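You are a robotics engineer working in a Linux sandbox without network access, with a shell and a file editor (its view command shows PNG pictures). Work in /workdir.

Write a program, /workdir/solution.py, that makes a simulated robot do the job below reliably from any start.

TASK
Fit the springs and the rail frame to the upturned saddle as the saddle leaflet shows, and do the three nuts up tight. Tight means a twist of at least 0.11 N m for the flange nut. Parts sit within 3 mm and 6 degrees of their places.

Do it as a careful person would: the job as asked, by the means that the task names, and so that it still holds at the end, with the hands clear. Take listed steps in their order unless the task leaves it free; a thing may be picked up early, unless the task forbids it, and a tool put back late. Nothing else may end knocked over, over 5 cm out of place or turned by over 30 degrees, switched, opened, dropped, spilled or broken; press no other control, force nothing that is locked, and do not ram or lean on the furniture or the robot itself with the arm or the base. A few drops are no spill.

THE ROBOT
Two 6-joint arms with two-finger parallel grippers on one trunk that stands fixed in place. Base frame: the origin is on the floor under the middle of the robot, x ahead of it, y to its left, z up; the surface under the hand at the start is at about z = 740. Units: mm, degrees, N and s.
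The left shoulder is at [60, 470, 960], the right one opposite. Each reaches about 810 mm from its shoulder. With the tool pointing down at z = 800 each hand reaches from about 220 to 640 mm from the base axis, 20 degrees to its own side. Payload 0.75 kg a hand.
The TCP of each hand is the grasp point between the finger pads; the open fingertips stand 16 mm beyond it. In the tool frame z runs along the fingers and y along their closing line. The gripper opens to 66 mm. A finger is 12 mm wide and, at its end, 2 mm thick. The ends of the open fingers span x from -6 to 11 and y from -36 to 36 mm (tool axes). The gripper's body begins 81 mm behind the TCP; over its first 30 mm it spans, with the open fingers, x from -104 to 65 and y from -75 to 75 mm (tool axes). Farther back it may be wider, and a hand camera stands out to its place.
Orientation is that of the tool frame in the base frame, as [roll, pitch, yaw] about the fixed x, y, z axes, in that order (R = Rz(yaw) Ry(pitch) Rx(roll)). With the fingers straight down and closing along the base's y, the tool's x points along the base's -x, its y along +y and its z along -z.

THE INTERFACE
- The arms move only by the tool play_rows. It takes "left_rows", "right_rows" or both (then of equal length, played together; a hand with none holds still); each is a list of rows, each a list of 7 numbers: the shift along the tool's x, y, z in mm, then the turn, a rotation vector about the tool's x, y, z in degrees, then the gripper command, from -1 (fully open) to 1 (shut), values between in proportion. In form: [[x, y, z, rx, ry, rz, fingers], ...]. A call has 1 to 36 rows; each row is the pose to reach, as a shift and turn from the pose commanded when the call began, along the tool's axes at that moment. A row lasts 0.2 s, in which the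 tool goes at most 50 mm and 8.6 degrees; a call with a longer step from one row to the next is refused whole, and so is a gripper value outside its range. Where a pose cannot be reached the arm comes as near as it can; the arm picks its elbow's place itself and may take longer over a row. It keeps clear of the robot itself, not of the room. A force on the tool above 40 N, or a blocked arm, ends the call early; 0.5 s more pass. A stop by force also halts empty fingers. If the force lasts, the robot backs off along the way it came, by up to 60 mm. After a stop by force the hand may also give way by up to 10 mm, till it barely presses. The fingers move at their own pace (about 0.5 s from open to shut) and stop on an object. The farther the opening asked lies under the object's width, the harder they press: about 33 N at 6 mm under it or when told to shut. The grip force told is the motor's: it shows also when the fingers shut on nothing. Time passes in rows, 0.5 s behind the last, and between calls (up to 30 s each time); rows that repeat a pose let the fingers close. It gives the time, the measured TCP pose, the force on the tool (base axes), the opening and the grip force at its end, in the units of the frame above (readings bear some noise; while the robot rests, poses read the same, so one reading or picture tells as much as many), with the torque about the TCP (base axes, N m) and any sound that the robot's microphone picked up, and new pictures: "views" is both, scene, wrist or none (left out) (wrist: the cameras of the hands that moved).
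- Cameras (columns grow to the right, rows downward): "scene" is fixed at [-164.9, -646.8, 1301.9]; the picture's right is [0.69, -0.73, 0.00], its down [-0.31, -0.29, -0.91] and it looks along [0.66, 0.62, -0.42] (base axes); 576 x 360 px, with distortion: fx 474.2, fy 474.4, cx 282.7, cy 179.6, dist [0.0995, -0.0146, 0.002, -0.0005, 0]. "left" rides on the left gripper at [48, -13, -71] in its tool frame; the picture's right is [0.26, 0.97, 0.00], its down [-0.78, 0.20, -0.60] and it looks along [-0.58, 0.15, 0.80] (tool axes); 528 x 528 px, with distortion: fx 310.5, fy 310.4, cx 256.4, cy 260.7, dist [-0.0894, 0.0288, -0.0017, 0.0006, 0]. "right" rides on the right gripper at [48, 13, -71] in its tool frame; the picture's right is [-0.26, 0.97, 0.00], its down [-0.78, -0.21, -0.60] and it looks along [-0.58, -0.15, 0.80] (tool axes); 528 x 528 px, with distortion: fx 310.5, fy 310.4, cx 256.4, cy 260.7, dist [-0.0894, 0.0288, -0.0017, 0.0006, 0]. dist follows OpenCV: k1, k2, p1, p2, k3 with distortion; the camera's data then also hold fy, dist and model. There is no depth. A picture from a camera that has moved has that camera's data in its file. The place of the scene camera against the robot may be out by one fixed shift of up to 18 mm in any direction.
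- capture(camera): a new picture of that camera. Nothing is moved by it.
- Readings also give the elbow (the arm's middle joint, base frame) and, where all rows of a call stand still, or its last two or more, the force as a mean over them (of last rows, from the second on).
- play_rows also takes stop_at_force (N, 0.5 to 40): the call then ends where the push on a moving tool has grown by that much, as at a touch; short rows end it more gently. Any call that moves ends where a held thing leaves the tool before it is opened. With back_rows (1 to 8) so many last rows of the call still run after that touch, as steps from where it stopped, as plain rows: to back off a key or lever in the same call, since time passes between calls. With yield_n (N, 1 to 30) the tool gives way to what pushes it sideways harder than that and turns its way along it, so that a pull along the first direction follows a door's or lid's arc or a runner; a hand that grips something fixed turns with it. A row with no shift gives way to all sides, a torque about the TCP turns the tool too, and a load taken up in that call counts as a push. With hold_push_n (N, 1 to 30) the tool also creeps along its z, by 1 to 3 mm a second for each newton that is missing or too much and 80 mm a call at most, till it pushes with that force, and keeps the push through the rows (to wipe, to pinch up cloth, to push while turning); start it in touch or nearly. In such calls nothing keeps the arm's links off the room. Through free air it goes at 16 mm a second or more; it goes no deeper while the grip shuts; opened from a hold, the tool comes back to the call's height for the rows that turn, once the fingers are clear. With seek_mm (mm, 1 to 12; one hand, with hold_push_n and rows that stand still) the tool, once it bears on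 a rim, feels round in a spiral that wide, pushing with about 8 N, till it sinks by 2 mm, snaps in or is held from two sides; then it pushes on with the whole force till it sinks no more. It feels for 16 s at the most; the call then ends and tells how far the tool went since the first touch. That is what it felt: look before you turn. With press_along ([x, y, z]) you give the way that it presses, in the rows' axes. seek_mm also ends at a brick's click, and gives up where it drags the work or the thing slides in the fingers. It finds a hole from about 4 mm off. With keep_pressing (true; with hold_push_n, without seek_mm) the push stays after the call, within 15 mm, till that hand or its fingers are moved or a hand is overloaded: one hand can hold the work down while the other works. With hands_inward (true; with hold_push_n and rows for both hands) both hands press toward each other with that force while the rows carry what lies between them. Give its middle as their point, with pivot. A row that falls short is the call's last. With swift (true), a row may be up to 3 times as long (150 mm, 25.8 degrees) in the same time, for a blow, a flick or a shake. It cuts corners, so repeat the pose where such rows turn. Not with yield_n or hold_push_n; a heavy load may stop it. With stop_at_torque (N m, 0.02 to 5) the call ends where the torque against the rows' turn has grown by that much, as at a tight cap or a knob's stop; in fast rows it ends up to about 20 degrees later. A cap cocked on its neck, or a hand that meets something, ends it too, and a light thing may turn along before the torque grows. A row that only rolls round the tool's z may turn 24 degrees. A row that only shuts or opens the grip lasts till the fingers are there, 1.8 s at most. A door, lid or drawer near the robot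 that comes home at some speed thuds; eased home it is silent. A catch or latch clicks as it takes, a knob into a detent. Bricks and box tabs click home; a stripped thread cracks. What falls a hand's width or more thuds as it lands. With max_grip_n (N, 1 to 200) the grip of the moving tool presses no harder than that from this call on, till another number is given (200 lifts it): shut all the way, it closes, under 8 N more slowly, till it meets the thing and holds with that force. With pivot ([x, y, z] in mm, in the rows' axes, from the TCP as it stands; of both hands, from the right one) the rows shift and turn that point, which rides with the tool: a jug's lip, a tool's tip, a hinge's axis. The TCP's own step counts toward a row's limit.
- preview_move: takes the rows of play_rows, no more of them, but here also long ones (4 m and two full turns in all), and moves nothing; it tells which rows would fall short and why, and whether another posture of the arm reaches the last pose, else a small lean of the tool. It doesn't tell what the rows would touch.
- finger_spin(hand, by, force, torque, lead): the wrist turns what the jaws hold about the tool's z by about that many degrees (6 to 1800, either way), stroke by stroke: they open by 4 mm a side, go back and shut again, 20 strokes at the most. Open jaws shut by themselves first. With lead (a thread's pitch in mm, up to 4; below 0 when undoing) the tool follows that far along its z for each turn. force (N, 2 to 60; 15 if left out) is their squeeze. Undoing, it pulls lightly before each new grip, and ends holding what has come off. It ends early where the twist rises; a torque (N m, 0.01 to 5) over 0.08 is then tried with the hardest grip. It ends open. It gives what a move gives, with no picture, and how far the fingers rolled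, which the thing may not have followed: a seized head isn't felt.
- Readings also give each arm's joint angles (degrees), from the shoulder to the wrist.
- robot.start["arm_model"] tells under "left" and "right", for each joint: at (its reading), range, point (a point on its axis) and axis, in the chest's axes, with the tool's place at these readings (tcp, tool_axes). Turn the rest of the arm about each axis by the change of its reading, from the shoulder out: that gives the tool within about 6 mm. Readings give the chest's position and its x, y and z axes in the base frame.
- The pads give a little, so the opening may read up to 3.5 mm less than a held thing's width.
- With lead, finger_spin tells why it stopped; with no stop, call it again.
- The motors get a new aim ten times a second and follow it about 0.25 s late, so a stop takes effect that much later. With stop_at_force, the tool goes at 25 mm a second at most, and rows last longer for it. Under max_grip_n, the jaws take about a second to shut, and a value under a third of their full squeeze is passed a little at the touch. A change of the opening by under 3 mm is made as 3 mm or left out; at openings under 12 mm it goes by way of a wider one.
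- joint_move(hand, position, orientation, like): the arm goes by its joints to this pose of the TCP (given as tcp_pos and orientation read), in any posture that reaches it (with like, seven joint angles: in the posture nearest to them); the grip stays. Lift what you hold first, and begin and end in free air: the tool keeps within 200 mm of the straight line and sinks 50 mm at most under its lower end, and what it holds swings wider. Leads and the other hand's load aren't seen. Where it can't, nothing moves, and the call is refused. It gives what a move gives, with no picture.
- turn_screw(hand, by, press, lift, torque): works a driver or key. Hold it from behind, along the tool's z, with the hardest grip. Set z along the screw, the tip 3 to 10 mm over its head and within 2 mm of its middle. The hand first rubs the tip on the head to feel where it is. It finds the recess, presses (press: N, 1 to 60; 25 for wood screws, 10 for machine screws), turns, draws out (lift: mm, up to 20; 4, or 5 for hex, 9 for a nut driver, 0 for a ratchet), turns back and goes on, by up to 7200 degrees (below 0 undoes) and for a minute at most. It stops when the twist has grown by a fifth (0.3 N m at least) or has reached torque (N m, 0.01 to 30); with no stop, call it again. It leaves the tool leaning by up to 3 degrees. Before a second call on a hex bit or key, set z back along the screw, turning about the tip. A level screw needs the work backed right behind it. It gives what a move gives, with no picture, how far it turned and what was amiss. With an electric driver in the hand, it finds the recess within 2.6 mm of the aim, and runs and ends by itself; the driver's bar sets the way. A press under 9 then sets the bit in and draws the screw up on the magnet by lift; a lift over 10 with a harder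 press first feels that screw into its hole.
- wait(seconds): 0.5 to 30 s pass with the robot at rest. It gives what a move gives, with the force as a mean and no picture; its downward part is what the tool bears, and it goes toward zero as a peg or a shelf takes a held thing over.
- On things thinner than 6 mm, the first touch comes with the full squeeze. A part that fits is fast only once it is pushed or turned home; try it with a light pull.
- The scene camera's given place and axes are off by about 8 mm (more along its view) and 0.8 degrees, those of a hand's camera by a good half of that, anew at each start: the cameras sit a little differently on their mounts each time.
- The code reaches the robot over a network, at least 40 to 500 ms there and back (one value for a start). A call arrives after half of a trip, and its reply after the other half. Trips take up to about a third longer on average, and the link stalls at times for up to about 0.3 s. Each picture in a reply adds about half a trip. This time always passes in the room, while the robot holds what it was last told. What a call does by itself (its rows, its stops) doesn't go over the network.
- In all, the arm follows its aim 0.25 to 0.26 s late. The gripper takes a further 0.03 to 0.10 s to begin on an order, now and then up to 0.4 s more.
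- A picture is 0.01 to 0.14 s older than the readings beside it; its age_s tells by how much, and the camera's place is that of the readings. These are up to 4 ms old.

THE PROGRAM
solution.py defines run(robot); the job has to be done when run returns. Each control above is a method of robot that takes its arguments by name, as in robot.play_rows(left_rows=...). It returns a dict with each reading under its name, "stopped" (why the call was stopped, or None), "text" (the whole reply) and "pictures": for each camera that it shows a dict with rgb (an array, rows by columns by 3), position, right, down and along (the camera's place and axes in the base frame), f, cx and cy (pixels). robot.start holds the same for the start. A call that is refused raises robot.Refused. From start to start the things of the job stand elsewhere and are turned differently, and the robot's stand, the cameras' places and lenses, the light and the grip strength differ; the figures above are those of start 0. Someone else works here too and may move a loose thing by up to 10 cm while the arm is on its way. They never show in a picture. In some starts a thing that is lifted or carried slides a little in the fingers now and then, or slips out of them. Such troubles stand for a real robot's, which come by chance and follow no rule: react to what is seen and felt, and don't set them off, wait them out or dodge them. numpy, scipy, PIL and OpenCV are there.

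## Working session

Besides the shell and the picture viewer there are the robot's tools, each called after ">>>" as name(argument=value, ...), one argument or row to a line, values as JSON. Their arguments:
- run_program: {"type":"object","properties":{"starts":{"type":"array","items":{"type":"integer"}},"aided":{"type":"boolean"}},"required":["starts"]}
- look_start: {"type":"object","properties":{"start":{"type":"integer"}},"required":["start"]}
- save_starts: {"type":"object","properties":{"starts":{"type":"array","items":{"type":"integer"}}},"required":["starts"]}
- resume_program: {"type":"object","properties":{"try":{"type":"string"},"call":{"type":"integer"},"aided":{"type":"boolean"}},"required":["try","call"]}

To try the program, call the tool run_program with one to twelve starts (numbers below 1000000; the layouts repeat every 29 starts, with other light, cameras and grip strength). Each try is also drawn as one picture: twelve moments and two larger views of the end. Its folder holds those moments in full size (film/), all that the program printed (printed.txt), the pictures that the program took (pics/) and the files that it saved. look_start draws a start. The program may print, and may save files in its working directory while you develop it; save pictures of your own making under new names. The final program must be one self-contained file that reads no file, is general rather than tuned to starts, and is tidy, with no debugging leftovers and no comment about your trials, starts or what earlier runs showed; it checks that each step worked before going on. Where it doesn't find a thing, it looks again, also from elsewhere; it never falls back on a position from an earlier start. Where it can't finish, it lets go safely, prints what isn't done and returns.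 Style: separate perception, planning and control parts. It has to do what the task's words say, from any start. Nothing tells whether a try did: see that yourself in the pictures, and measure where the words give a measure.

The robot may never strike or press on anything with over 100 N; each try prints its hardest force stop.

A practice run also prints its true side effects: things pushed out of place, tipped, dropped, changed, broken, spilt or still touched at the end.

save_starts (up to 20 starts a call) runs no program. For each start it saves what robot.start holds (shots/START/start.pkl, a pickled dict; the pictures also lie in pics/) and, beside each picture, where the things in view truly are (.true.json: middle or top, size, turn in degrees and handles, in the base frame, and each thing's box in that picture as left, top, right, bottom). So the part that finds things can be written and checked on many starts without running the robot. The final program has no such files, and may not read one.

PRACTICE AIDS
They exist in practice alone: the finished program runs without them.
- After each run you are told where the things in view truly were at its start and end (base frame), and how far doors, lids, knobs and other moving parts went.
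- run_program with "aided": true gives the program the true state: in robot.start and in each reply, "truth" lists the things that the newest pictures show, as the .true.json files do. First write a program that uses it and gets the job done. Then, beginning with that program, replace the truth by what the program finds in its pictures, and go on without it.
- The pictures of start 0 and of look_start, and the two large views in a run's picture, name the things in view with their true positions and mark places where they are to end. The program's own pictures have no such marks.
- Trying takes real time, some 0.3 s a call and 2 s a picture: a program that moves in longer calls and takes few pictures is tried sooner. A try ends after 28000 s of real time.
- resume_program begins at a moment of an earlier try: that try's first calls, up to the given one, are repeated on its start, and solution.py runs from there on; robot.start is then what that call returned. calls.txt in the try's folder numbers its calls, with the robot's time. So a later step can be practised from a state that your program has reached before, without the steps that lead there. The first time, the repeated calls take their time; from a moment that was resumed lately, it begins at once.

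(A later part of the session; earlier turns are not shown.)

>>> run_program(
  starts=[62,64,65,70,75,76,79,81,82,85,86,83],
  aided=true,
)

```text
start 62: the program ran to its end; ended at 1095 s after 372 calls; force stops 0; side effects: none; picture: runs/023_start62/film.png
truly, at the start (base frame, mm): spring cup middle [385.0, 100.0, 761.0], turned -90.0 degrees; spring cup middle [385.0, 240.0, 757.0], turned -90.0 degrees; large coil spring middle [305.0, 63.0, 770.0], turned -152.0 degrees; spring cup middle [460.0, 100.0, 761.0], turned -90.0 degrees; spring cup middle [460.0, 240.0, 757.0], turned -90.0 degrees; large coil spring middle [460.0, 170.0, 779.0], turned -90.0 degrees; small nose spring middle [621.0, -160.0, 769.0], turned -157.0 degrees; rail frame middle [399.0, -333.0, 764.0], turned -174.0 degrees; cross brace middle [550.0, 195.0, 760.0], turned -90.0 degrees; flange nut middle [555.0, -267.0, 762.0], turned -90.0 degrees; flange nut middle [555.0, -329.0, 762.0], turned -90.0 degrees; flange nut middle [555.0, -391.0, 762.0], turned -90.0 degrees; saddle top middle [455.0, -85.0, 805.0], turned -90.0 degrees; saddle board middle [480.0, -90.0, 764.0], turned -90.0 degrees; saddle leaflet middle [750.0, -365.0, 873.0], turned -90.0 degrees
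truly, at the end (base frame, mm): spring cup middle [512.0, -10.0, 776.0], turned -119.0 degrees; spring cup middle [393.0, -10.0, 833.0], turned -106.0 degrees; large coil spring middle [511.0, -10.0, 805.0], turned -144.0 degrees; spring cup middle [393.0, -9.0, 776.0], turned -45.0 degrees; spring cup middle [512.0, -10.0, 833.0], turned -59.0 degrees; large coil spring middle [393.0, -10.0, 805.0], turned -104.0 degrees; small nose spring middle [452.0, -179.0, 792.0], turned -117.0 degrees; rail frame middle [452.0, -95.0, 837.0], turned -90.0 degrees; cross brace middle [452.0, -9.0, 843.0], turned 0.0 degrees; flange nut middle [453.0, -180.0, 821.0], turned -94.0 degrees; flange nut middle [513.0, -10.0, 851.0], turned -169.0 degrees; flange nut middle [393.0, -10.0, 851.0], turned -176.0 degrees; saddle board middle [480.0, -90.0, 764.0], turned -90.0 degrees; saddle top middle [453.0, -85.0, 805.0], turned -90.0 degrees
c372 The saddle is assembled and its three nuts are tight.
real time 2556

start 64: the program ran to its end; ended at 1336 s after 448 calls; force stops 0; side effects: none; picture: runs/023_start64/film.png
truly, at the start (base frame, mm): spring cup middle [385.0, 100.0, 761.0], turned -90.0 degrees; spring cup middle [385.0, 240.0, 757.0], turned -90.0 degrees; large coil spring middle [304.0, -56.0, 770.0], turned -98.0 degrees; spring cup middle [460.0, 100.0, 761.0], turned -90.0 degrees; spring cup middle [460.0, 240.0, 757.0], turned -90.0 degrees; large coil spring middle [300.0, 142.0, 770.0], turned -4.0 degrees; small nose spring middle [327.0, 301.0, 760.0], turned -116.0 degrees; rail frame middle [396.0, -323.0, 762.0], turned 16.0 degrees; cross brace middle [550.0, 195.0, 760.0], turned -90.0 degrees; flange nut middle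 [555.0, -267.0, 762.0], turned -90.0 degrees; flange nut middle [555.0, -329.0, 762.0], turned -90.0 degrees; flange nut middle [555.0, -391.0, 762.0], turned -90.0 degrees; saddle top middle [455.0, -85.0, 805.0], turned -90.0 degrees; saddle board middle [480.0, -90.0, 764.0], turned -90.0 degrees; folded orange t-shirt middle [775.0, 192.0, 771.0], turned -89.0 degrees; folded orange t-shirt middle [780.0, 199.0, 750.0], turned -91.0 degrees
truly, at the end (base frame, mm): spring cup middle [512.0, -8.0, 776.0], turned -120.0 degrees; spring cup middle [392.0, -8.0, 833.0], turned -165.0 degrees; large coil spring middle [392.0, -9.0, 805.0], turned -113.0 degrees; spring cup middle [392.0, -8.0, 776.0], turned -75.0 degrees; spring cup middle [512.0, -9.0, 833.0], turned -48.0 degrees; large coil spring middle [511.0, -9.0, 805.0], turned -21.0 degrees; small nose spring middle [452.0, -178.0, 792.0], turned 175.0 degrees; rail frame middle [452.0, -94.0, 837.0], turned -90.0 degrees; cross brace middle [452.0, -8.0, 843.0], turned 0.0 degrees; flange nut middle [452.0, -178.0, 821.0], turned -161.0 degrees; saddle board middle [479.0, -90.0, 764.0], turned -90.0 degrees; saddle top middle [452.0, -84.0, 805.0], turned -90.0 degrees
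c100 Setback: the large spring on the near stud is not seen in its place.
c448 The saddle is assembled and its three nuts are tight.
real time 2866

start 65: the program ran to its end; ended at 1341 s after 465 calls; force stops 0; side effects: none; picture: runs/023_start65/film.png
truly, at the start (base frame, mm): spring cup middle [435.0, 200.0, 761.0], turned -90.0 degrees; spring cup middle [435.0, 340.0, 757.0], turned -90.0 degrees; large coil spring middle [435.0, 270.0, 779.0], turned -90.0 degrees; spring cup middle [510.0, 200.0, 761.0], turned -90.0 degrees; spring cup middle [510.0, 340.0, 757.0], turned -90.0 degrees; large coil spring middle [354.0, 223.0, 770.0], turned 103.0 degrees; small nose spring middle [483.0, 258.0, 769.0], turned 170.0 degrees; rail frame middle [482.0, -266.0, 764.0], turned 177.0 degrees; cross brace middle [600.0, 295.0, 760.0], turned -90.0 degrees; flange nut middle [605.0, -167.0, 762.0], turned -90.0 degrees; flange nut middle [605.0, -229.0, 762.0], turned -90.0 degrees; flange nut middle [605.0, -291.0, 762.0], turned -90.0 degrees; saddle top middle [505.0, 15.0, 805.0], turned -90.0 degrees; saddle board middle [530.0, 10.0, 764.0], turned -90.0 degrees
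truly, at the end (base frame, mm): spring cup middle [442.0, 91.0, 776.0], turned -60.0 degrees; spring cup middle [442.0, 91.0, 833.0], turned -119.0 degrees; large coil spring middle [561.0, 90.0, 805.0], turned -137.0 degrees; spring cup middle [562.0, 90.0, 776.0], turned -30.0 degrees; spring cup middle [562.0, 89.0, 833.0], turned -60.0 degrees; large coil spring middle [442.0, 90.0, 805.0], turned 100.0 degrees; small nose spring middle [501.0, -79.0, 792.0], turned -170.0 degrees; rail frame middle [502.0, 5.0, 837.0], turned -90.0 degrees; cross brace middle [502.0, 91.0, 843.0], turned 0.0 degrees; flange nut middle [562.0, 90.0, 851.0], turned 153.0 degrees; flange nut middle [442.0, 91.0, 851.0], turned -86.0 degrees; cage nut middle [640.0, -515.0, 761.0], turned -90.0 degrees
c465 The saddle is assembled and its three nuts are tight.
real time 3092

start 70: the program ran to its end; ended at 998 s after 325 calls; force stops 0; side effects: none; picture: runs/023_start70/film.png
truly, at the start (base frame, mm): spring cup middle [335.0, 150.0, 761.0], turned -90.0 degrees; spring cup middle [335.0, 290.0, 757.0], turned -90.0 degrees; large coil spring middle [258.0, 125.0, 770.0], turned 134.0 degrees; spring cup middle [410.0, 150.0, 761.0], turned -90.0 degrees; spring cup middle [410.0, 290.0, 757.0], turned -90.0 degrees; large coil spring middle [566.0, 22.0, 779.0], turned -142.0 degrees; small nose spring middle [563.0, 247.0, 769.0], turned 158.0 degrees; rail frame middle [344.0, -305.0, 764.0], turned -78.0 degrees; cross brace middle [500.0, 245.0, 760.0], turned -90.0 degrees; flange nut middle [505.0, -217.0, 762.0], turned -90.0 degrees; flange nut middle [505.0, -279.0, 762.0], turned -90.0 degrees; flange nut middle [505.0, -341.0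, 762.0], turned -90.0 degrees; saddle top middle [405.0, -35.0, 805.0], turned -90.0 degrees; saddle board middle [430.0, -40.0, 764.0], turned -90.0 degrees
truly, at the end (base frame, mm): spring cup middle [344.0, 41.0, 776.0], turned -91.0 degrees; spring cup middle [344.0, 41.0, 833.0], turned -120.0 degrees; large coil spring middle [463.0, 39.0, 805.0], turned 149.0 degrees; large coil spring middle [343.0, 41.0, 805.0], turned -112.0 degrees; small nose spring middle [402.0, -130.0, 792.0], turned 80.0 degrees; rail frame middle [403.0, -46.0, 837.0], turned -91.0 degrees; cross brace middle [403.0, 40.0, 843.0], turned -1.0 degrees; flange nut middle [402.0, -130.0, 821.0], turned -80.0 degrees; flange nut middle [344.0, 40.0, 851.0], turned -145.0 degrees; cage nut middle [540.0, -565.0, 761.0], turned -90.0 degrees; dust shield middle [605.0, -565.0, 759.0], turned -90.0 degrees; saddle leaflet middle [700.0, -315.0, 873.0], turned -90.0 degrees; saddle board middle [429.0, -39.0, 764.0], turned -90.0 degrees
c325 The saddle is assembled and its three nuts are tight.
real time 2274

start 75: the program ran to its end; ended at 1002 s after 335 calls; force stops 0; side effects: none; picture: runs/023_start75/film.png
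truly, at the start (base frame, mm): spring cup middle [385.0, 200.0, 761.0], turned -90.0 degrees; spring cup middle [385.0, 340.0, 757.0], turned -90.0 degrees; large coil spring middle [308.0, 56.0, 774.0], turned 111.0 degrees; spring cup middle [460.0, 200.0, 761.0], turned -90.0 degrees; spring cup middle [460.0, 340.0, 757.0], turned -90.0 degrees; large coil spring middle [495.0, 269.0, 779.0], turned 116.0 degrees; small nose spring middle [620.0, 119.0, 769.0], turned 7.0 degrees; rail frame middle [418.0, -267.0, 769.0], turned -70.0 degrees; cross brace middle [550.0, 295.0, 760.0], turned -90.0 degrees; flange nut middle [555.0, -167.0, 762.0], turned -90.0 degrees; flange nut middle [555.0, -229.0, 762.0], turned -90.0 degrees; flange nut middle [555.0, -291.0, 762.0], turned -90.0 degrees; saddle top middle [455.0, 15.0, 805.0], turned -90.0 degrees; saddle board middle [480.0, 10.0, 764.0], turned -90.0 degrees
truly, at the end (base frame, mm): spring cup middle [392.0, 92.0, 776.0], turned -89.0 degrees; spring cup middle [512.0, 91.0, 833.0], turned 165.0 degrees; large coil spring middle [512.0, 92.0, 805.0], turned 111.0 degrees; spring cup middle [512.0, 91.0, 776.0], turned -73.0 degrees; spring cup middle [392.0, 92.0, 833.0], turned -120.0 degrees; large coil spring middle [392.0, 91.0, 805.0], turned 92.0 degrees; small nose spring middle [451.0, -78.0, 792.0], turned 9.0 degrees; rail frame middle [452.0, 6.0, 837.0], turned -90.0 degrees; cross brace middle [452.0, 92.0, 843.0], turned 0.0 degrees; flange nut middle [392.0, 92.0, 851.0], turned 120.0 degrees; flange nut middle [452.0, -78.0, 821.0], turned -79.0 degrees; flange nut middle [512.0, 91.0, 851.0], turned 144.0 degrees; cage nut middle [590.0, -515.0, 761.0], turned -90.0 degrees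; saddle top middle [452.0, 16.0, 805.0], turned -90.0 degrees; dust shield middle [655.0, -515.0, 759.0], turned -90.0 degrees
c335 The saddle is assembled and its three nuts are tight.
real time 2285

start 76: the program ran to its end; ended at 1021 s after 346 calls; force stops 0; side effects: none; picture: runs/023_start76/film.png
truly, at the start (base frame, mm): spring cup middle [335.0, 50.0, 761.0], turned -90.0 degrees; spring cup middle [335.0, 190.0, 757.0], turned -90.0 degrees; large coil spring middle [545.0, -72.0, 779.0], turned -36.0 degrees; spring cup middle [410.0, 50.0, 761.0], turned -90.0 degrees; spring cup middle [410.0, 190.0, 757.0], turned -90.0 degrees; large coil spring middle [255.0, 64.0, 774.0], turned -41.0 degrees; small nose spring middle [290.0, 253.0, 760.0], turned -49.0 degrees; rail frame middle [362.0, -431.0, 763.0], turned -30.0 degrees; cross brace middle [500.0, 145.0, 760.0], turned -90.0 degrees; flange nut middle [505.0, -317.0, 762.0], turned -90.0 degrees; flange nut middle [505.0, -379.0, 762.0], turned -90.0 degrees; flange nut middle [505.0, -441.0, 762.0], turned -90.0 degrees; saddle top middle [405.0, -135.0, 805.0], turned -90.0 degrees; saddle board middle [430.0, -140.0, 764.0], turned -90.0 degrees
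truly, at the end (base frame, mm): spring cup middle [462.0, -60.0, 776.0], turned -135.0 degrees; spring cup middle [342.0, -61.0, 833.0], turned -165.0 degrees; large coil spring middle [343.0, -61.0, 805.0], turned -21.0 degrees; spring cup middle [342.0, -60.0, 776.0], turned -76.0 degrees; spring cup middle [462.0, -61.0, 833.0], turned -150.0 degrees; large coil spring middle [462.0, -61.0, 805.0], turned -114.0 degrees; small nose spring middle [403.0, -230.0, 792.0], turned -77.0 degrees; rail frame middle [402.0, -146.0, 837.0], turned -90.0 degrees; cross brace middle [402.0, -60.0, 843.0], turned 0.0 degrees; flange nut middle [462.0, -60.0, 851.0], turned -158.0 degrees; flange nut middle [342.0, -60.0, 851.0], turned -163.0 degrees; flange nut middle [403.0, -230.0, 821.0], turned -87.0 degrees; saddle board middle [429.0, -141.0, 764.0], turned -90.0 degrees; saddle top middle [402.0, -136.0, 805.0], turned -90.0 degrees; saddle leaflet middle [700.0, -415.0, 873.0], turned -90.0 degrees; cage nut middle [540.0, -665.0, 761.0], turned -90.0 degrees
c346 The saddle is assembled and its three nuts are tight.
real time 2229

start 79: the program ran to its end; ended at 1780 s after 392 calls; force stops 0; side effects: none; picture: runs/023_start79/film.png
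truly, at the start (base frame, mm): spring cup middle [385.0, 50.0, 761.0], turned -90.0 degrees; spring cup middle [385.0, 190.0, 757.0], turned -90.0 degrees; large coil spring middle [317.0, 248.0, 770.0], turned 160.0 degrees; spring cup middle [460.0, 50.0, 761.0], turned -90.0 degrees; spring cup middle [460.0, 190.0, 757.0], turned -90.0 degrees; large coil spring middle [302.0, -85.0, 770.0], turned 37.0 degrees; small nose spring middle [472.0, 254.0, 760.0], turned -29.0 degrees; rail frame middle [440.0, -391.0, 782.0], turned -90.0 degrees; cross brace middle [550.0, 145.0, 760.0], turned -90.0 degrees; flange nut middle [555.0, -317.0, 762.0], turned -90.0 degrees; flange nut middle [555.0, -379.0, 762.0], turned -90.0 degrees; flange nut middle [555.0, -441.0, 762.0], turned -90.0 degrees; saddle top middle [455.0, -135.0, 805.0], turned -90.0 degrees; saddle board middle [480.0, -140.0, 764.0], turned -90.0 degrees
truly, at the end (base frame, mm): spring cup middle [520.0, -64.0, 776.0], turned -138.0 degrees; spring cup middle [387.0, 188.0, 757.0], turned -90.0 degrees; large coil spring middle [519.0, -64.0, 805.0], turned 130.0 degrees; spring cup middle [400.0, -63.0, 776.0], turned -1.0 degrees; spring cup middle [462.0, 188.0, 757.0], turned -90.0 degrees; large coil spring middle [485.0, -96.0, 791.0], turned -157.0 degrees; small nose spring middle [472.0, 254.0, 760.0], turned -29.0 degrees; rail frame middle [442.0, -393.0, 782.0], turned -90.0 degrees; cross brace middle [552.0, 143.0, 760.0], turned -90.0 degrees; flange nut middle [557.0, -319.0, 762.0], turned -90.0 degrees; flange nut middle [557.0, -381.0, 762.0], turned -90.0 degrees; flange nut middle [557.0, -443.0, 762.0], turned -90.0 degrees; saddle board middle [482.0, -142.0,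 764.0], turned -90.0 degrees; saddle top middle [459.0, -139.0, 805.0], turned -91.0 degrees
c66 Setback: the large spring is not held rightly.
c161 Setback: the large spring cannot be found.
c194 Setback: the large spring cannot be found.
c227 Setback: the large spring cannot be found.
c259 Setback: the large spring cannot be found.
c292 Setback: the large spring cannot be found.
c325 Setback: the large spring cannot be found.
c357 Setback: the large spring cannot be found.
c390 Setback: the large spring cannot be found.
c392 Not done: the large spring on the near stud is not fitted; the upper spring cup on the far stud is not fitted; the upper spring cup on the near stud is not fitted; the nose spring on the nose stud is not fitted; the rail frame is not fitted; the cross brace is not fitted; the flange nut on the far stud is not fitted; the flange nut on the near stud is not fitted; the flange nut on the nose stud is not fitted.
real time 2119

start 81: the program ran to its end; ended at 1189 s after 414 calls; force stops 0; side effects: none; picture: runs/023_start81/film.png
truly, at the start (base frame, mm): spring cup middle [335.0, 100.0, 761.0], turned -90.0 degrees; spring cup middle [335.0, 240.0, 757.0], turned -90.0 degrees; large coil spring middle [555.0, -36.0, 779.0], turned -133.0 degrees; spring cup middle [410.0, 100.0, 761.0], turned -90.0 degrees; spring cup middle [410.0, 240.0, 757.0], turned -90.0 degrees; large coil spring middle [337.0, 180.0, 779.0], turned -83.0 degrees; small nose spring middle [558.0, 163.0, 769.0], turned 35.0 degrees; rail frame middle [390.0, -341.0, 782.0], turned -90.0 degrees; cross brace middle [500.0, 195.0, 760.0], turned -90.0 degrees; flange nut middle [505.0, -267.0, 762.0], turned -90.0 degrees; flange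 nut middle [505.0, -329.0, 762.0], turned -90.0 degrees; flange nut middle [505.0, -391.0, 762.0], turned -90.0 degrees; saddle top middle [405.0, -85.0, 805.0], turned -90.0 degrees; saddle board middle [430.0, -90.0, 764.0], turned -90.0 degrees; saddle leaflet middle [700.0, -365.0, 873.0], turned -90.0 degrees
truly, at the end (base frame, mm): spring cup middle [464.0, -10.0, 776.0], turned -137.0 degrees; spring cup middle [344.0, -9.0, 833.0], turned -121.0 degrees; large coil spring middle [464.0, -11.0, 805.0], turned -148.0 degrees; spring cup middle [344.0, -9.0, 776.0], turned -73.0 degrees; spring cup middle [464.0, -10.0, 833.0], turned -165.0 degrees; large coil spring middle [344.0, -8.0, 805.0], turned -97.0 degrees; small nose spring middle [402.0, -180.0, 792.0], turned -54.0 degrees; rail frame middle [403.0, -95.0, 837.0], turned -90.0 degrees; cross brace middle [404.0, -9.0, 843.0], turned 0.0 degrees; flange nut middle [403.0, -179.0, 821.0], turned -79.0 degrees; flange nut middle [344.0, -9.0, 851.0], turned -153.0 degrees; flange nut middle [464.0, -10.0, 851.0], turned 166.0 degrees; saddle board middle [430.0, -90.0, 764.0], turned -90.0 degrees; saddle top middle [404.0, -85.0, 805.0], turned -90.0 degrees; cage nut middle [540.0, -615.0, 761.0], turned -90.0 degrees; saddle leaflet middle [700.0, -365.0, 873.0], turned -90.0 degrees
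c414 The saddle is assembled and its three nuts are tight.
real time 2726

start 82: the program ran to its end; ended at 1198 s after 417 calls; force stops 0; side effects: none; picture: runs/023_start82/film.png
truly, at the start (base frame, mm): spring cup middle [385.0, 200.0, 761.0], turned -90.0 degrees; spring cup middle [385.0, 340.0, 757.0], turned -90.0 degrees; large coil spring middle [300.0, 30.0, 770.0], turned -67.0 degrees; spring cup middle [460.0, 200.0, 761.0], turned -90.0 degrees; spring cup middle [460.0, 340.0, 757.0], turned -90.0 degrees; large coil spring middle [366.0, 405.0, 770.0], turned 26.0 degrees; small nose spring middle [607.0, 200.0, 769.0], turned 5.0 degrees; rail frame middle [424.0, -270.0, 764.0], turned 6.0 degrees; cross brace middle [550.0, 295.0, 760.0], turned -90.0 degrees; flange nut middle [555.0, -167.0, 762.0], turned -90.0 degrees; flange nut middle [555.0, -229.0, 762.0], turned -90.0 degrees; flange nut middle [555.0, -291.0, 762.0], turned -90.0 degrees; saddle top middle [455.0, 15.0, 805.0], turned -90.0 degrees; saddle board middle [480.0, 10.0, 764.0], turned -90.0 degrees
truly, at the end (base frame, mm): spring cup middle [392.0, 91.0, 776.0], turned -76.0 degrees; large coil spring middle [391.0, 92.0, 805.0], turned -50.0 degrees; spring cup middle [392.0, 91.0, 833.0], turned -119.0 degrees; rail frame middle [452.0, 5.0, 837.0], turned -90.0 degrees; cross brace middle [452.0, 92.0, 843.0], turned 0.0 degrees; flange nut middle [392.0, 91.0, 851.0], turned 146.0 degrees; cage nut middle [590.0, -515.0, 761.0], turned -90.0 degrees; saddle top middle [452.0, 15.0, 805.0], turned -90.0 degrees; dust shield middle [655.0, -515.0, 759.0], turned -90.0 degrees
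c417 The saddle is assembled and its three nuts are tight.
real time 2834

start 85: the program ran to its end; ended at 1157 s after 419 calls; force stops 0; side effects: none; picture: runs/023_start85/film.png
truly, at the start (base frame, mm): spring cup middle [335.0, 50.0, 761.0], turned -90.0 degrees; spring cup middle [335.0, 190.0, 757.0], turned -90.0 degrees; large coil spring middle [567.0, 41.0, 779.0], turned -96.0 degrees; spring cup middle [410.0, 50.0, 761.0], turned -90.0 degrees; spring cup middle [410.0, 190.0, 757.0], turned -90.0 degrees; large coil spring middle [281.0, 38.0, 779.0], turned 95.0 degrees; small nose spring middle [368.0, 257.0, 760.0], turned 13.0 degrees; rail frame middle [344.0, -433.0, 764.0], turned -121.0 degrees; cross brace middle [500.0, 145.0, 760.0], turned -90.0 degrees; flange nut middle [505.0, -317.0, 762.0], turned -90.0 degrees; flange nut middle [505.0, -379.0, 762.0], turned -90.0 degrees; flange nut middle [505.0, -441.0, 762.0], turned -90.0 degrees; saddle top middle [405.0, -135.0, 805.0], turned -90.0 degrees; saddle board middle [430.0, -140.0, 764.0], turned -90.0 degrees; saddle leaflet middle [700.0, -415.0, 873.0], turned -90.0 degrees; orange t-shirt middle [737.0, -84.0, 766.0], its own corners (two of the hem, then the upper outer ends) [[714.0, -29.0, 746.0], [761.0, -55.0, 742.0], [703.0, -94.0, 741.0], [883.0, -83.0, 747.0]], the middle of its top edge [775.0, -124.0, 742.0], 20% lying open
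truly, at the end (base frame, mm): spring cup middle [342.0, -60.0, 833.0], turned -45.0 degrees; spring cup middle [463.0, -61.0, 776.0], turned -166.0 degrees; spring cup middle [462.0, -61.0, 833.0], turned -167.0 degrees; large coil spring middle [463.0, -60.0, 805.0], turned 76.0 degrees; small nose spring middle [403.0, -230.0, 792.0], turned -46.0 degrees; rail frame middle [402.0, -146.0, 837.0], turned -90.0 degrees; cross brace middle [402.0, -60.0, 843.0], turned 0.0 degrees; flange nut middle [403.0, -230.0, 821.0], turned -98.0 degrees; flange nut middle [463.0, -60.0, 851.0], turned -170.0 degrees; saddle board middle [429.0, -141.0, 764.0], turned -90.0 degrees; saddle top middle [403.0, -136.0, 805.0], turned -90.0 degrees; saddle leaflet middle [700.0, -415.0, 873.0], turned -90.0 degrees
c59 Setback: the large spring on the far stud is not seen in its place.
c419 The saddle is assembled and its three nuts are tight.
real time 2504

start 86: the program ran to its end; ended at 1320 s after 452 calls; force stops 0; side effects: none; picture: runs/023_start86/film.png
truly, at the start (base frame, mm): spring cup middle [385.0, 100.0, 761.0], turned -90.0 degrees; spring cup middle [385.0, 240.0, 757.0], turned -90.0 degrees; large coil spring middle [307.0, 289.0, 774.0], turned 74.0 degrees; spring cup middle [460.0, 100.0, 761.0], turned -90.0 degrees; spring cup middle [460.0, 240.0, 757.0], turned -90.0 degrees; large coil spring middle [601.0, 124.0, 779.0], turned 168.0 degrees; small nose spring middle [332.0, 188.0, 769.0], turned -75.0 degrees; rail frame middle [411.0, -353.0, 764.0], turned -176.0 degrees; cross brace middle [550.0, 195.0, 760.0], turned -90.0 degrees; flange nut middle [555.0, -267.0, 762.0], turned -90.0 degrees; flange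 nut middle [555.0, -329.0, 762.0], turned -90.0 degrees; flange nut middle [555.0, -391.0, 762.0], turned -90.0 degrees; saddle top middle [455.0, -85.0, 805.0], turned -90.0 degrees; saddle board middle [480.0, -90.0, 764.0], turned -90.0 degrees
truly, at the end (base frame, mm): spring cup middle [512.0, -9.0, 776.0], turned -122.0 degrees; spring cup middle [393.0, -9.0, 833.0], turned -171.0 degrees; large coil spring middle [512.0, -10.0, 805.0], turned -6.0 degrees; spring cup middle [392.0, -9.0, 776.0], turned -74.0 degrees; spring cup middle [512.0, -9.0, 833.0], turned -165.0 degrees; large coil spring middle [392.0, -9.0, 805.0], turned -159.0 degrees; small nose spring middle [453.0, -179.0, 792.0], turned -65.0 degrees; rail frame middle [452.0, -95.0, 837.0], turned -90.0 degrees; cross brace middle [452.0, -9.0, 843.0], turned 0.0 degrees; flange nut middle [393.0, -9.0, 851.0], turned -170.0 degrees; flange nut middle [453.0, -179.0, 821.0], turned -94.0 degrees; saddle board middle [480.0, -90.0, 764.0], turned -90.0 degrees; saddle top middle [453.0, -85.0, 805.0], turned -90.0 degrees
c47 Setback: the large spring is not where it was.
c143 Setback: the rail frame is not seen in its place.
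c452 The saddle is assembled and its three nuts are tight.
real time 2906

start 83: the program ran to its end; ended at 602 s after 154 calls; force stops 0; side effects: none; picture: runs/023_start83/film.png
truly, at the start (base frame, mm): spring cup middle [385.0, 50.0, 761.0], turned -90.0 degrees; spring cup middle [385.0, 190.0, 757.0], turned -90.0 degrees; large coil spring middle [615.0, 194.0, 779.0], turned 104.0 degrees; spring cup middle [460.0, 50.0, 761.0], turned -90.0 degrees; spring cup middle [460.0, 190.0, 757.0], turned -90.0 degrees; large coil spring middle [612.0, -9.0, 779.0], turned -149.0 degrees; small nose spring middle [298.0, 242.0, 751.0], turned -128.0 degrees; rail frame middle [420.0, -469.0, 764.0], turned -174.0 degrees; cross brace middle [550.0, 145.0, 760.0], turned -90.0 degrees; flange nut middle [555.0, -317.0, 762.0], turned -90.0 degrees; flange nut middle [555.0, -379.0, 762.0], turned -90.0 degrees; flange nut middle [555.0, -441.0, 762.0], turned -90.0 degrees; saddle top middle [455.0, -135.0, 805.0], turned -90.0 degrees; saddle board middle [480.0, -140.0, 764.0], turned -90.0 degrees
truly, at the end (base frame, mm): spring cup middle [514.0, -60.0, 776.0], turned -120.0 degrees; spring cup middle [385.0, 190.0, 757.0], turned -90.0 degrees; large coil spring middle [513.0, -60.0, 805.0], turned 104.0 degrees; spring cup middle [394.0, -60.0, 776.0], turned -75.0 degrees; spring cup middle [460.0, 190.0, 757.0], turned -90.0 degrees; large coil spring middle [676.0, -43.0, 759.0], turned -100.0 degrees; small nose spring middle [298.0, 242.0, 751.0], turned -128.0 degrees; rail frame middle [420.0, -469.0, 764.0], turned -174.0 degrees; cross brace middle [550.0, 145.0, 760.0], turned -90.0 degrees; flange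 nut middle [555.0, -317.0, 762.0], turned -90.0 degrees; flange nut middle [555.0, -379.0, 762.0], turned -90.0 degrees; flange nut middle [555.0, -441.0, 762.0], turned -90.0 degrees; saddle board middle [480.0, -140.0, 764.0], turned -90.0 degrees; saddle top middle [455.0, -135.0, 805.0], turned -90.0 degrees
c63 Setback: the left arm was stopped on its way.
c80 Setback: the large spring is not held rightly.
c97 Setback: the large spring is not held rightly.
c109 Setback: the large spring cannot be reached.
c120 Setback: the large spring cannot be reached.
c131 Setback: the large spring cannot be reached.
c142 Setback: the large spring cannot be reached.
c153 Setback: the large spring cannot be reached.
c154 Not done: the large spring on the near stud is not fitted; the upper spring cup on the far stud is not fitted; the upper spring cup on the near stud is not fitted; the nose spring on the nose stud is not fitted; the rail frame is not fitted; the cross brace is not fitted; the flange nut on the far stud is not fitted; the flange nut on the near stud is not fitted; the flange nut on the nose stud is not fitted.
real time 796
```

```bash
cd /workdir && cp -r src old/src_023 && cat dev/t.sh; source dev/t.sh; t 023_start79 55 75 170 | head -80
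```

```text
t () 
{ 
    awk -v a="$2" -v b="$3" '{ if (match($0,/ c[0-9]+ /)) c=substr($0,RSTART+2,RLENGTH-3)+0; if (c>=a && c<=b) print }' runs/$1/trace.txt | cut -c1-${4:-175}
}
  r c55 t173 rt303 tip [34.7 81.7 150.9] err [1.3 -1.4 -1.9 -0.1 0.0 -0.3] q [25 -28 46 62 73 -100] F [3 2 -2] tw -0.03 op 37.8
  see#55 right share 0.77 n 280 d [0.0 0.0 0.0 0.0 -0.0 -0.0] |u| 0.4 sd [0.28 0.44 0.49] saddle [-1.3 -0.9 -0.2]
    fit(<genexpr>) #55 share 0.08 n 111 d [0.0 0.1 -0.2 0.0 0.0 -0.0] at [35.4 80.3 114.7] tilt [-0.0 0.0]
    fit(<genexpr>) #55 share 0.23 n 112 d [0.1 -0.0 6.6 -0.1 0.0 0.1] at [35.5 80.2 121.5] tilt [0.0 0.1]
    IN HAND True hold [-1.6 0.0 1.8 0.0 -0.2 0.4] miss [-1.5 -1.1 -88.6 0.1 0.0 0.2]
  r c56 t175 rt307 tip [33.6 82.5 152.9] err [-0.1 -0.2 -0.1 -0.1 -0.0 -0.0] q [25 -28 46 62 74 -99] F [-0 -0 -3] tw -0.03 op 37.8
  see#56 right share 0.75 n 278 d [0.0 0.1 -0.1 0.0 0.0 -0.0] |u| 0.5 sd [0.25 0.40 0.47] saddle [-1.3 -0.9 -0.2]
    fit(<genexpr>) #56 share 0.09 n 110 d [-0.0 0.1 -0.1 0.0 -0.0 -0.0] at [33.8 81.4 116.6] tilt [0.6 -0.3]
    fit(<genexpr>) #56 share 0.24 n 108 d [0.1 -0.0 6.8 -0.1 0.0 0.1] at [34.0 81.3 123.5] tilt [0.6 -0.3]
    IN HAND True hold [-1.6 0.0 1.8 0.0 -0.2 0.4] miss [0.1 -2.2 -90.4 -0.3 -0.6 0.3]
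  _dip [13.5]
  r c57 t178 rt311 tip [31.5 82.0 138.6] err [-0.7 0.2 -0.7 -0.1 0.2 0.1] q [25 -27 46 62 74 -99] F [-4 -2 -3] tw -0.01 op 37.8
  see#57 right share 0.77 n 267 d [0.0 -0.1 -0.1 -0.0 0.0 -0.0] |u| 0.3 sd [0.26 0.40 0.45] saddle [-1.4 -0.9 -0.2]
    fit(<genexpr>) #57 share 0.09 n 110 d [-0.0 0.1 -0.2 0.0 -0.0 -0.0] at [30.9 80.2 102.2] tilt [1.9 0.3]
    fit(<genexpr>) #57 share 0.20 n 111 d [0.1 -0.0 6.0 0.0 0.0 0.0] at [31.0 80.2 108.4] tilt [2.0 0.4]
    IN HAND False hold [-1.6 0.0 1.8 0.0 -0.2 0.4] miss [2.8 -1.0 -76.1 0.4 -1.9 0.3]
  r c58 t180 rt314 tip [31.2 81.1 151.7] err [-0.4 -0.6 -4.6 -0.2 0.3 -0.1] q [25 -28 45 62 75 -97] F [4 2 -4] tw -0.01 op 37.8
  _align [90.4, 1.2]
  r c59 t182 rt316 tip [34.2 78.2 147.5] err [-0.4 -0.6 -5.3 -0.3 0.1 0.1] q [25 -28 46 62 74 -100] F [16 6 -4] tw -0.00 op 37.8
  see#59 right share 0.76 n 278 d [-0.4 0.2 0.3 0.1 0.0 0.1] |u| 0.8 sd [0.26 0.43 0.48] saddle [-1.8 -0.4 -0.3]
    fit(<genexpr>) #59 share 0.09 n 110 d [-0.0 0.1 -0.2 0.0 0.0 0.0] at [34.3 76.9 111.5] tilt [0.2 0.2]
    fit(<genexpr>) #59 share 0.21 n 112 d [0.1 -0.0 6.6 -0.1 0.0 0.1] at [34.4 76.8 118.3] tilt [0.2 0.3]
    IN HAND False hold [-1.6 0.0 1.8 0.0 -0.2 0.4] miss [-0.7 2.7 -85.4 0.3 -0.1 -0.3]
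  r c60 t184 rt320 tip [34.6 78.4 152.0] err [0.0 -0.8 -0.9 -0.1 0.1 -0.3] q [25 -29 47 62 73 -100] F [1 0 -2] tw -0.00 op 37.8
  see#60 right share 0.76 n 284 d [0.1 -0.1 -0.1 -0.0 -0.1 0.1] |u| 1.1 sd [0.24 0.40 0.46] saddle [-1.8 -0.4 -0.3]
    fit(<genexpr>) #60 share 0.09 n 111 d [0.0 0.1 -0.2 0.0 0.0 0.0] at [35.3 76.8 115.5] tilt [0.0 0.2]
    fit(<genexpr>) #60 share 0.25 n 111 d [0.1 -0.0 6.9 -0.1 0.0 0.0] at [35.4 76.7 122.6] tilt [0.0 0.2]
    IN HAND True hold [-1.6 0.0 1.8 0.0 -0.2 0.4] miss [-1.8 2.8 -89.4 0.2 0.0 0.2]
  _dip [12.5]
  r c61 t187 rt324 tip [33.3 77.5 139.6] err [-0.1 -0.2 0.3 -0.1 -0.0 0.2] q [25 -27 46 62 74 -100] F [-5 -2 -2] tw -0.03 op 37.8
  see#61 right share 0.75 n 278 d [-0.1 -0.1 -0.2 -0.0 0.1 -0.0] |u| 0.7 sd [0.25 0.40 0.44] saddle [-1.9 -0.5 -0.3]
    fit(<genexpr>) #61 share 0.09 n 110 d [0.0 0.0 -0.1 0.0 0.0 -0.0] at [33.0 75.5 103.3] tilt [1.2 0.8]
    fit(<genexpr>) #61 share 0.20 n 112 d [0.1 -0.0 6.4 -0.0 0.1 0.1] at [33.1 75.4 109.8] tilt [1.2 0.8]
    IN HAND False hold [-1.6 0.0 1.8 0.0 -0.2 0.4] miss [0.5 4.1 -77.0 0.8 -1.2 0.1]
  r c62 t190 rt327 tip [32.8 77.3 153.2] err [-0.4 -0.0 -3.1 -0.1 0.1 0.1] q [25 -28 46 61 75 -98] F [11 6 -3] tw 0.01 op 37.8
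  _align [90.4, 1.2]
  r c63 t192 rt329 tip [32.0 81.1 150.3] err [0.4 -0.8 -2.5 -0.3 0.0 0.1] q [25 -29 47 62 73 -100] F [11 5 -3] tw 0.05 op 37.8
  see#63 right share 0.77 n 276 d [-0.2 0.1 -0.0 0.0 0.0 0.0] |u| 0.4 sd [0.27 0.43 0.48] saddle [-1.6 -0.7 -0.3]
    fit(<genexpr>) #63 share 0.09 n 110 d [-0.0 0.0 -0.2 0.0 0.0 0.0] at [32.3 79.6 114.0] tilt [0.1 0.3]
    fit(<genexpr>) #63 share 0.24 n 112 d [0.1 -0.0 6.8 -0.1 -0.0 -0.0] at [32.5 79.5 120.9] tilt [0.0 0.3]
    IN HAND True hold [-1.6 0.0 1.8 0.0 -0.2 0.4] miss [1.4 -0.2 -87.8 0.3 -0.1 -0.1]
  r c64 t194 rt332 tip [32.0 81.4 151.3] err [0.0 -0.2 -1.5 -0.3 -0.0 0.2] q [25 -29 46 62 73 -100] F [14 6 -3] tw 0.04 op 37.8
  see#64 right share 0.75 n 275 d [0.1 -0.0 -0.0 0.0 -0.0 -0.0] |u| 0.5 sd [0.24 0.39 0.44] saddle [-1.6 -0.7 -0.3]
    fit(<genexpr>) #64 share 0.09 n 110 d [-0.0 0.1 -0.2 0.0 0.0 0.0] at [32.7 79.9 115.0] tilt [-0.1 0.2]
    fit(<genexpr>) #64 share 0.24 n 112 d [0.1 -0.0 6.7 -0.0 -0.0 0.0] at [32.8 79.8 121.8] tilt [-0.1 0.3]
    IN HAND True hold [-1.6 0.0 1.8 0.0 -0.2 0.4] miss [1.1 -0.5 -88.9 0.2 0.1 -0.1]
  _dip [12.0]
  r c65 t197 rt337 tip [30.5 80.5 139.2] err [-0.3 -0.3 -0.2 0.0 0.3 0.0] q [25 -27 46 62 74 -100] F [-5 -2 -3] tw 0.01 op 37.8
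  see#65 right share 0.75 n 269 d [-0.1 0.1 -0.2 -0.0 -0.0 0.0] |u| 0.4 sd [0.25 0.38 0.43] saddle [-1.4 -0.6 -0.3]
    fit(<genexpr>) #65 share 0.09 n 110 d [-0.0 0.0 -0.1 0.0 -0.0 -0.0] at [30.2 78.8 102.9] tilt [1.2 0.7]
    fit(<genexpr>) #65 share 0.22 n 111 d [0.0 -0.0 6.5 -0.0 0.1 0.1] at [30.3 78.7 109.5] tilt [1.3 0.8]
    IN HAND True hold [-1.6 0.0 1.8 0.0 -0.2 0.4] miss [3.8 0.5 -76.7 0.7 -1.2 -0.2]
  _thread [6.0]
  _align [10.5, 1.2]
  r c66 t200 rt346 tip [43.2 77.1 81.5] err [7.8 -4.4 8.4 0.7 -0.6 -1.0] q [24 -21 46 65 70 -108] F [6 1 1] tw -0.02 op 30.4
  see#66 right share 0.48 n 487 d [-0.0 0.3 0.2 -0.1 -0.0 -0.0] |u| 2.3 sd [0.25 0.36 0.29] saddle [-3.2 -3.1 -1.9]
SAY c66 t200 rt346 Setback: the large spring is not held rightly.
JOB recover c66 t200 rt346
  set_opening 44.4 c67 t202 rt352 -> 44.4 gf 0.3
  r c68 t205 rt357 tip [41.7 77.9 132.9] err [-1.3 0.5 -2.1 -0.1 0.3 0.2] q [25 -26 46 63 72 -102] F [7 4 -2] tw 0.01 op 44.4
STEP fit large spring on the far stud c68 t205 rt357
JOB inspect c68 t205 rt357
  r c69 t210 rt361 tip [15.8 59.3 141.3] err [-1.9 -0.4 -3.9 -0.3 0.6 0.1] q [42 -33 37 -1 77 1] F [-6 -5 -4] tw 0.01 op 65.5
  see#69 right share 0.44 n 434 d [-0.0 0.1 1.1 0.1 0.1 -0.1] |u| 2.0 sd [0.40 0.45 0.51] saddle [-3.2 -2.9 -1.7]
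    fit(find_on_saddle) #69 share 0.13 n 152 d [1.2 -4.8 -0.8 -2.1 0.1 0.0] at [35.5 70.1 25.5] tilt [0.1 2.1]
  ON SADDLE large spring None
  r c70 t213 rt364 tip [32.0 36.6 156.3] err [-0.1 0.9 -2.4 -0.0 0.0 -0.1] q [35 -35 38 11 78 -52] F [15 10 2] tw -0.05 op 65.5
  see#70 right share 0.49 n 872 d [-2.0 -0.3 2.4 -0.3 0.2 -0.2] |u| 5.0 sd [0.35 0.40 0.31] saddle [-2.1 -2.9 -1.3]
    fit(find_on_saddle) #70 share 0.06 n 153 d [-0.1 -1.1 -2.6 -0.0 0.5 -0.0] at [34.3 73.8 23.7] tilt [0.5 0.0]
  ON SADDLE large spring None
  r c71 t218 rt368 tip [-180.8 -237.2 239.2] err [-0.2 0.5 -1.2 -0.2 0.3 0.1] q [21 -96 107 -1 79 21] F [3 1 -0] tw 0.00 op 65.5
  l c72 t223 rt372 tip [5.2 110.7 137.7] err [0.4 1.0 0.7 0.1 0.2 0.1] q [-50 -26 28 3 65 -5] F [-4 4 -3] tw -0.02 op 66.1
  see#72 left share 0.51 n 413 d [-1.4 1.2 0.5 0.1 -0.9 0.0] |u| 5.0 sd [0.46 0.49 0.50] saddle [-1.4 -3.0 -1.3]
    fit(find_on_saddle) #72 share 0.13 n 152 d [2.6 -0.1 4.8 0.6 -1.2 0.0] at [36.9 74.8 31.1] tilt [-1.2 -0.6]
  ON SADDLE large spring None
  l c73 t227 rt376 tip [-42.0 81.1 129.4] err [-1.3 0.1 -2.4 0.2 0.5 -0.3] q [-64 -21 24 38 71 -71] F [-2 6 -3] tw 0.02 op 66.1
  see#73 left share 0.60 n 473 d [6.3 3.0 2.2 0.4 0.0 -0.0] |u| 4.1 sd [0.51 0.56 0.44] saddle [-1.3 -3.0 -1.2]
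    fit(find_on_saddle) #73 share 0.12 n 153 d [0.5 0.1 3.8 0.5 -0.6 0.0] at [34.8 74.9 30.1] tilt [-0.6 -0.5]
  ON SADDLE large spring None
JOB survey c73 t227 rt376
```

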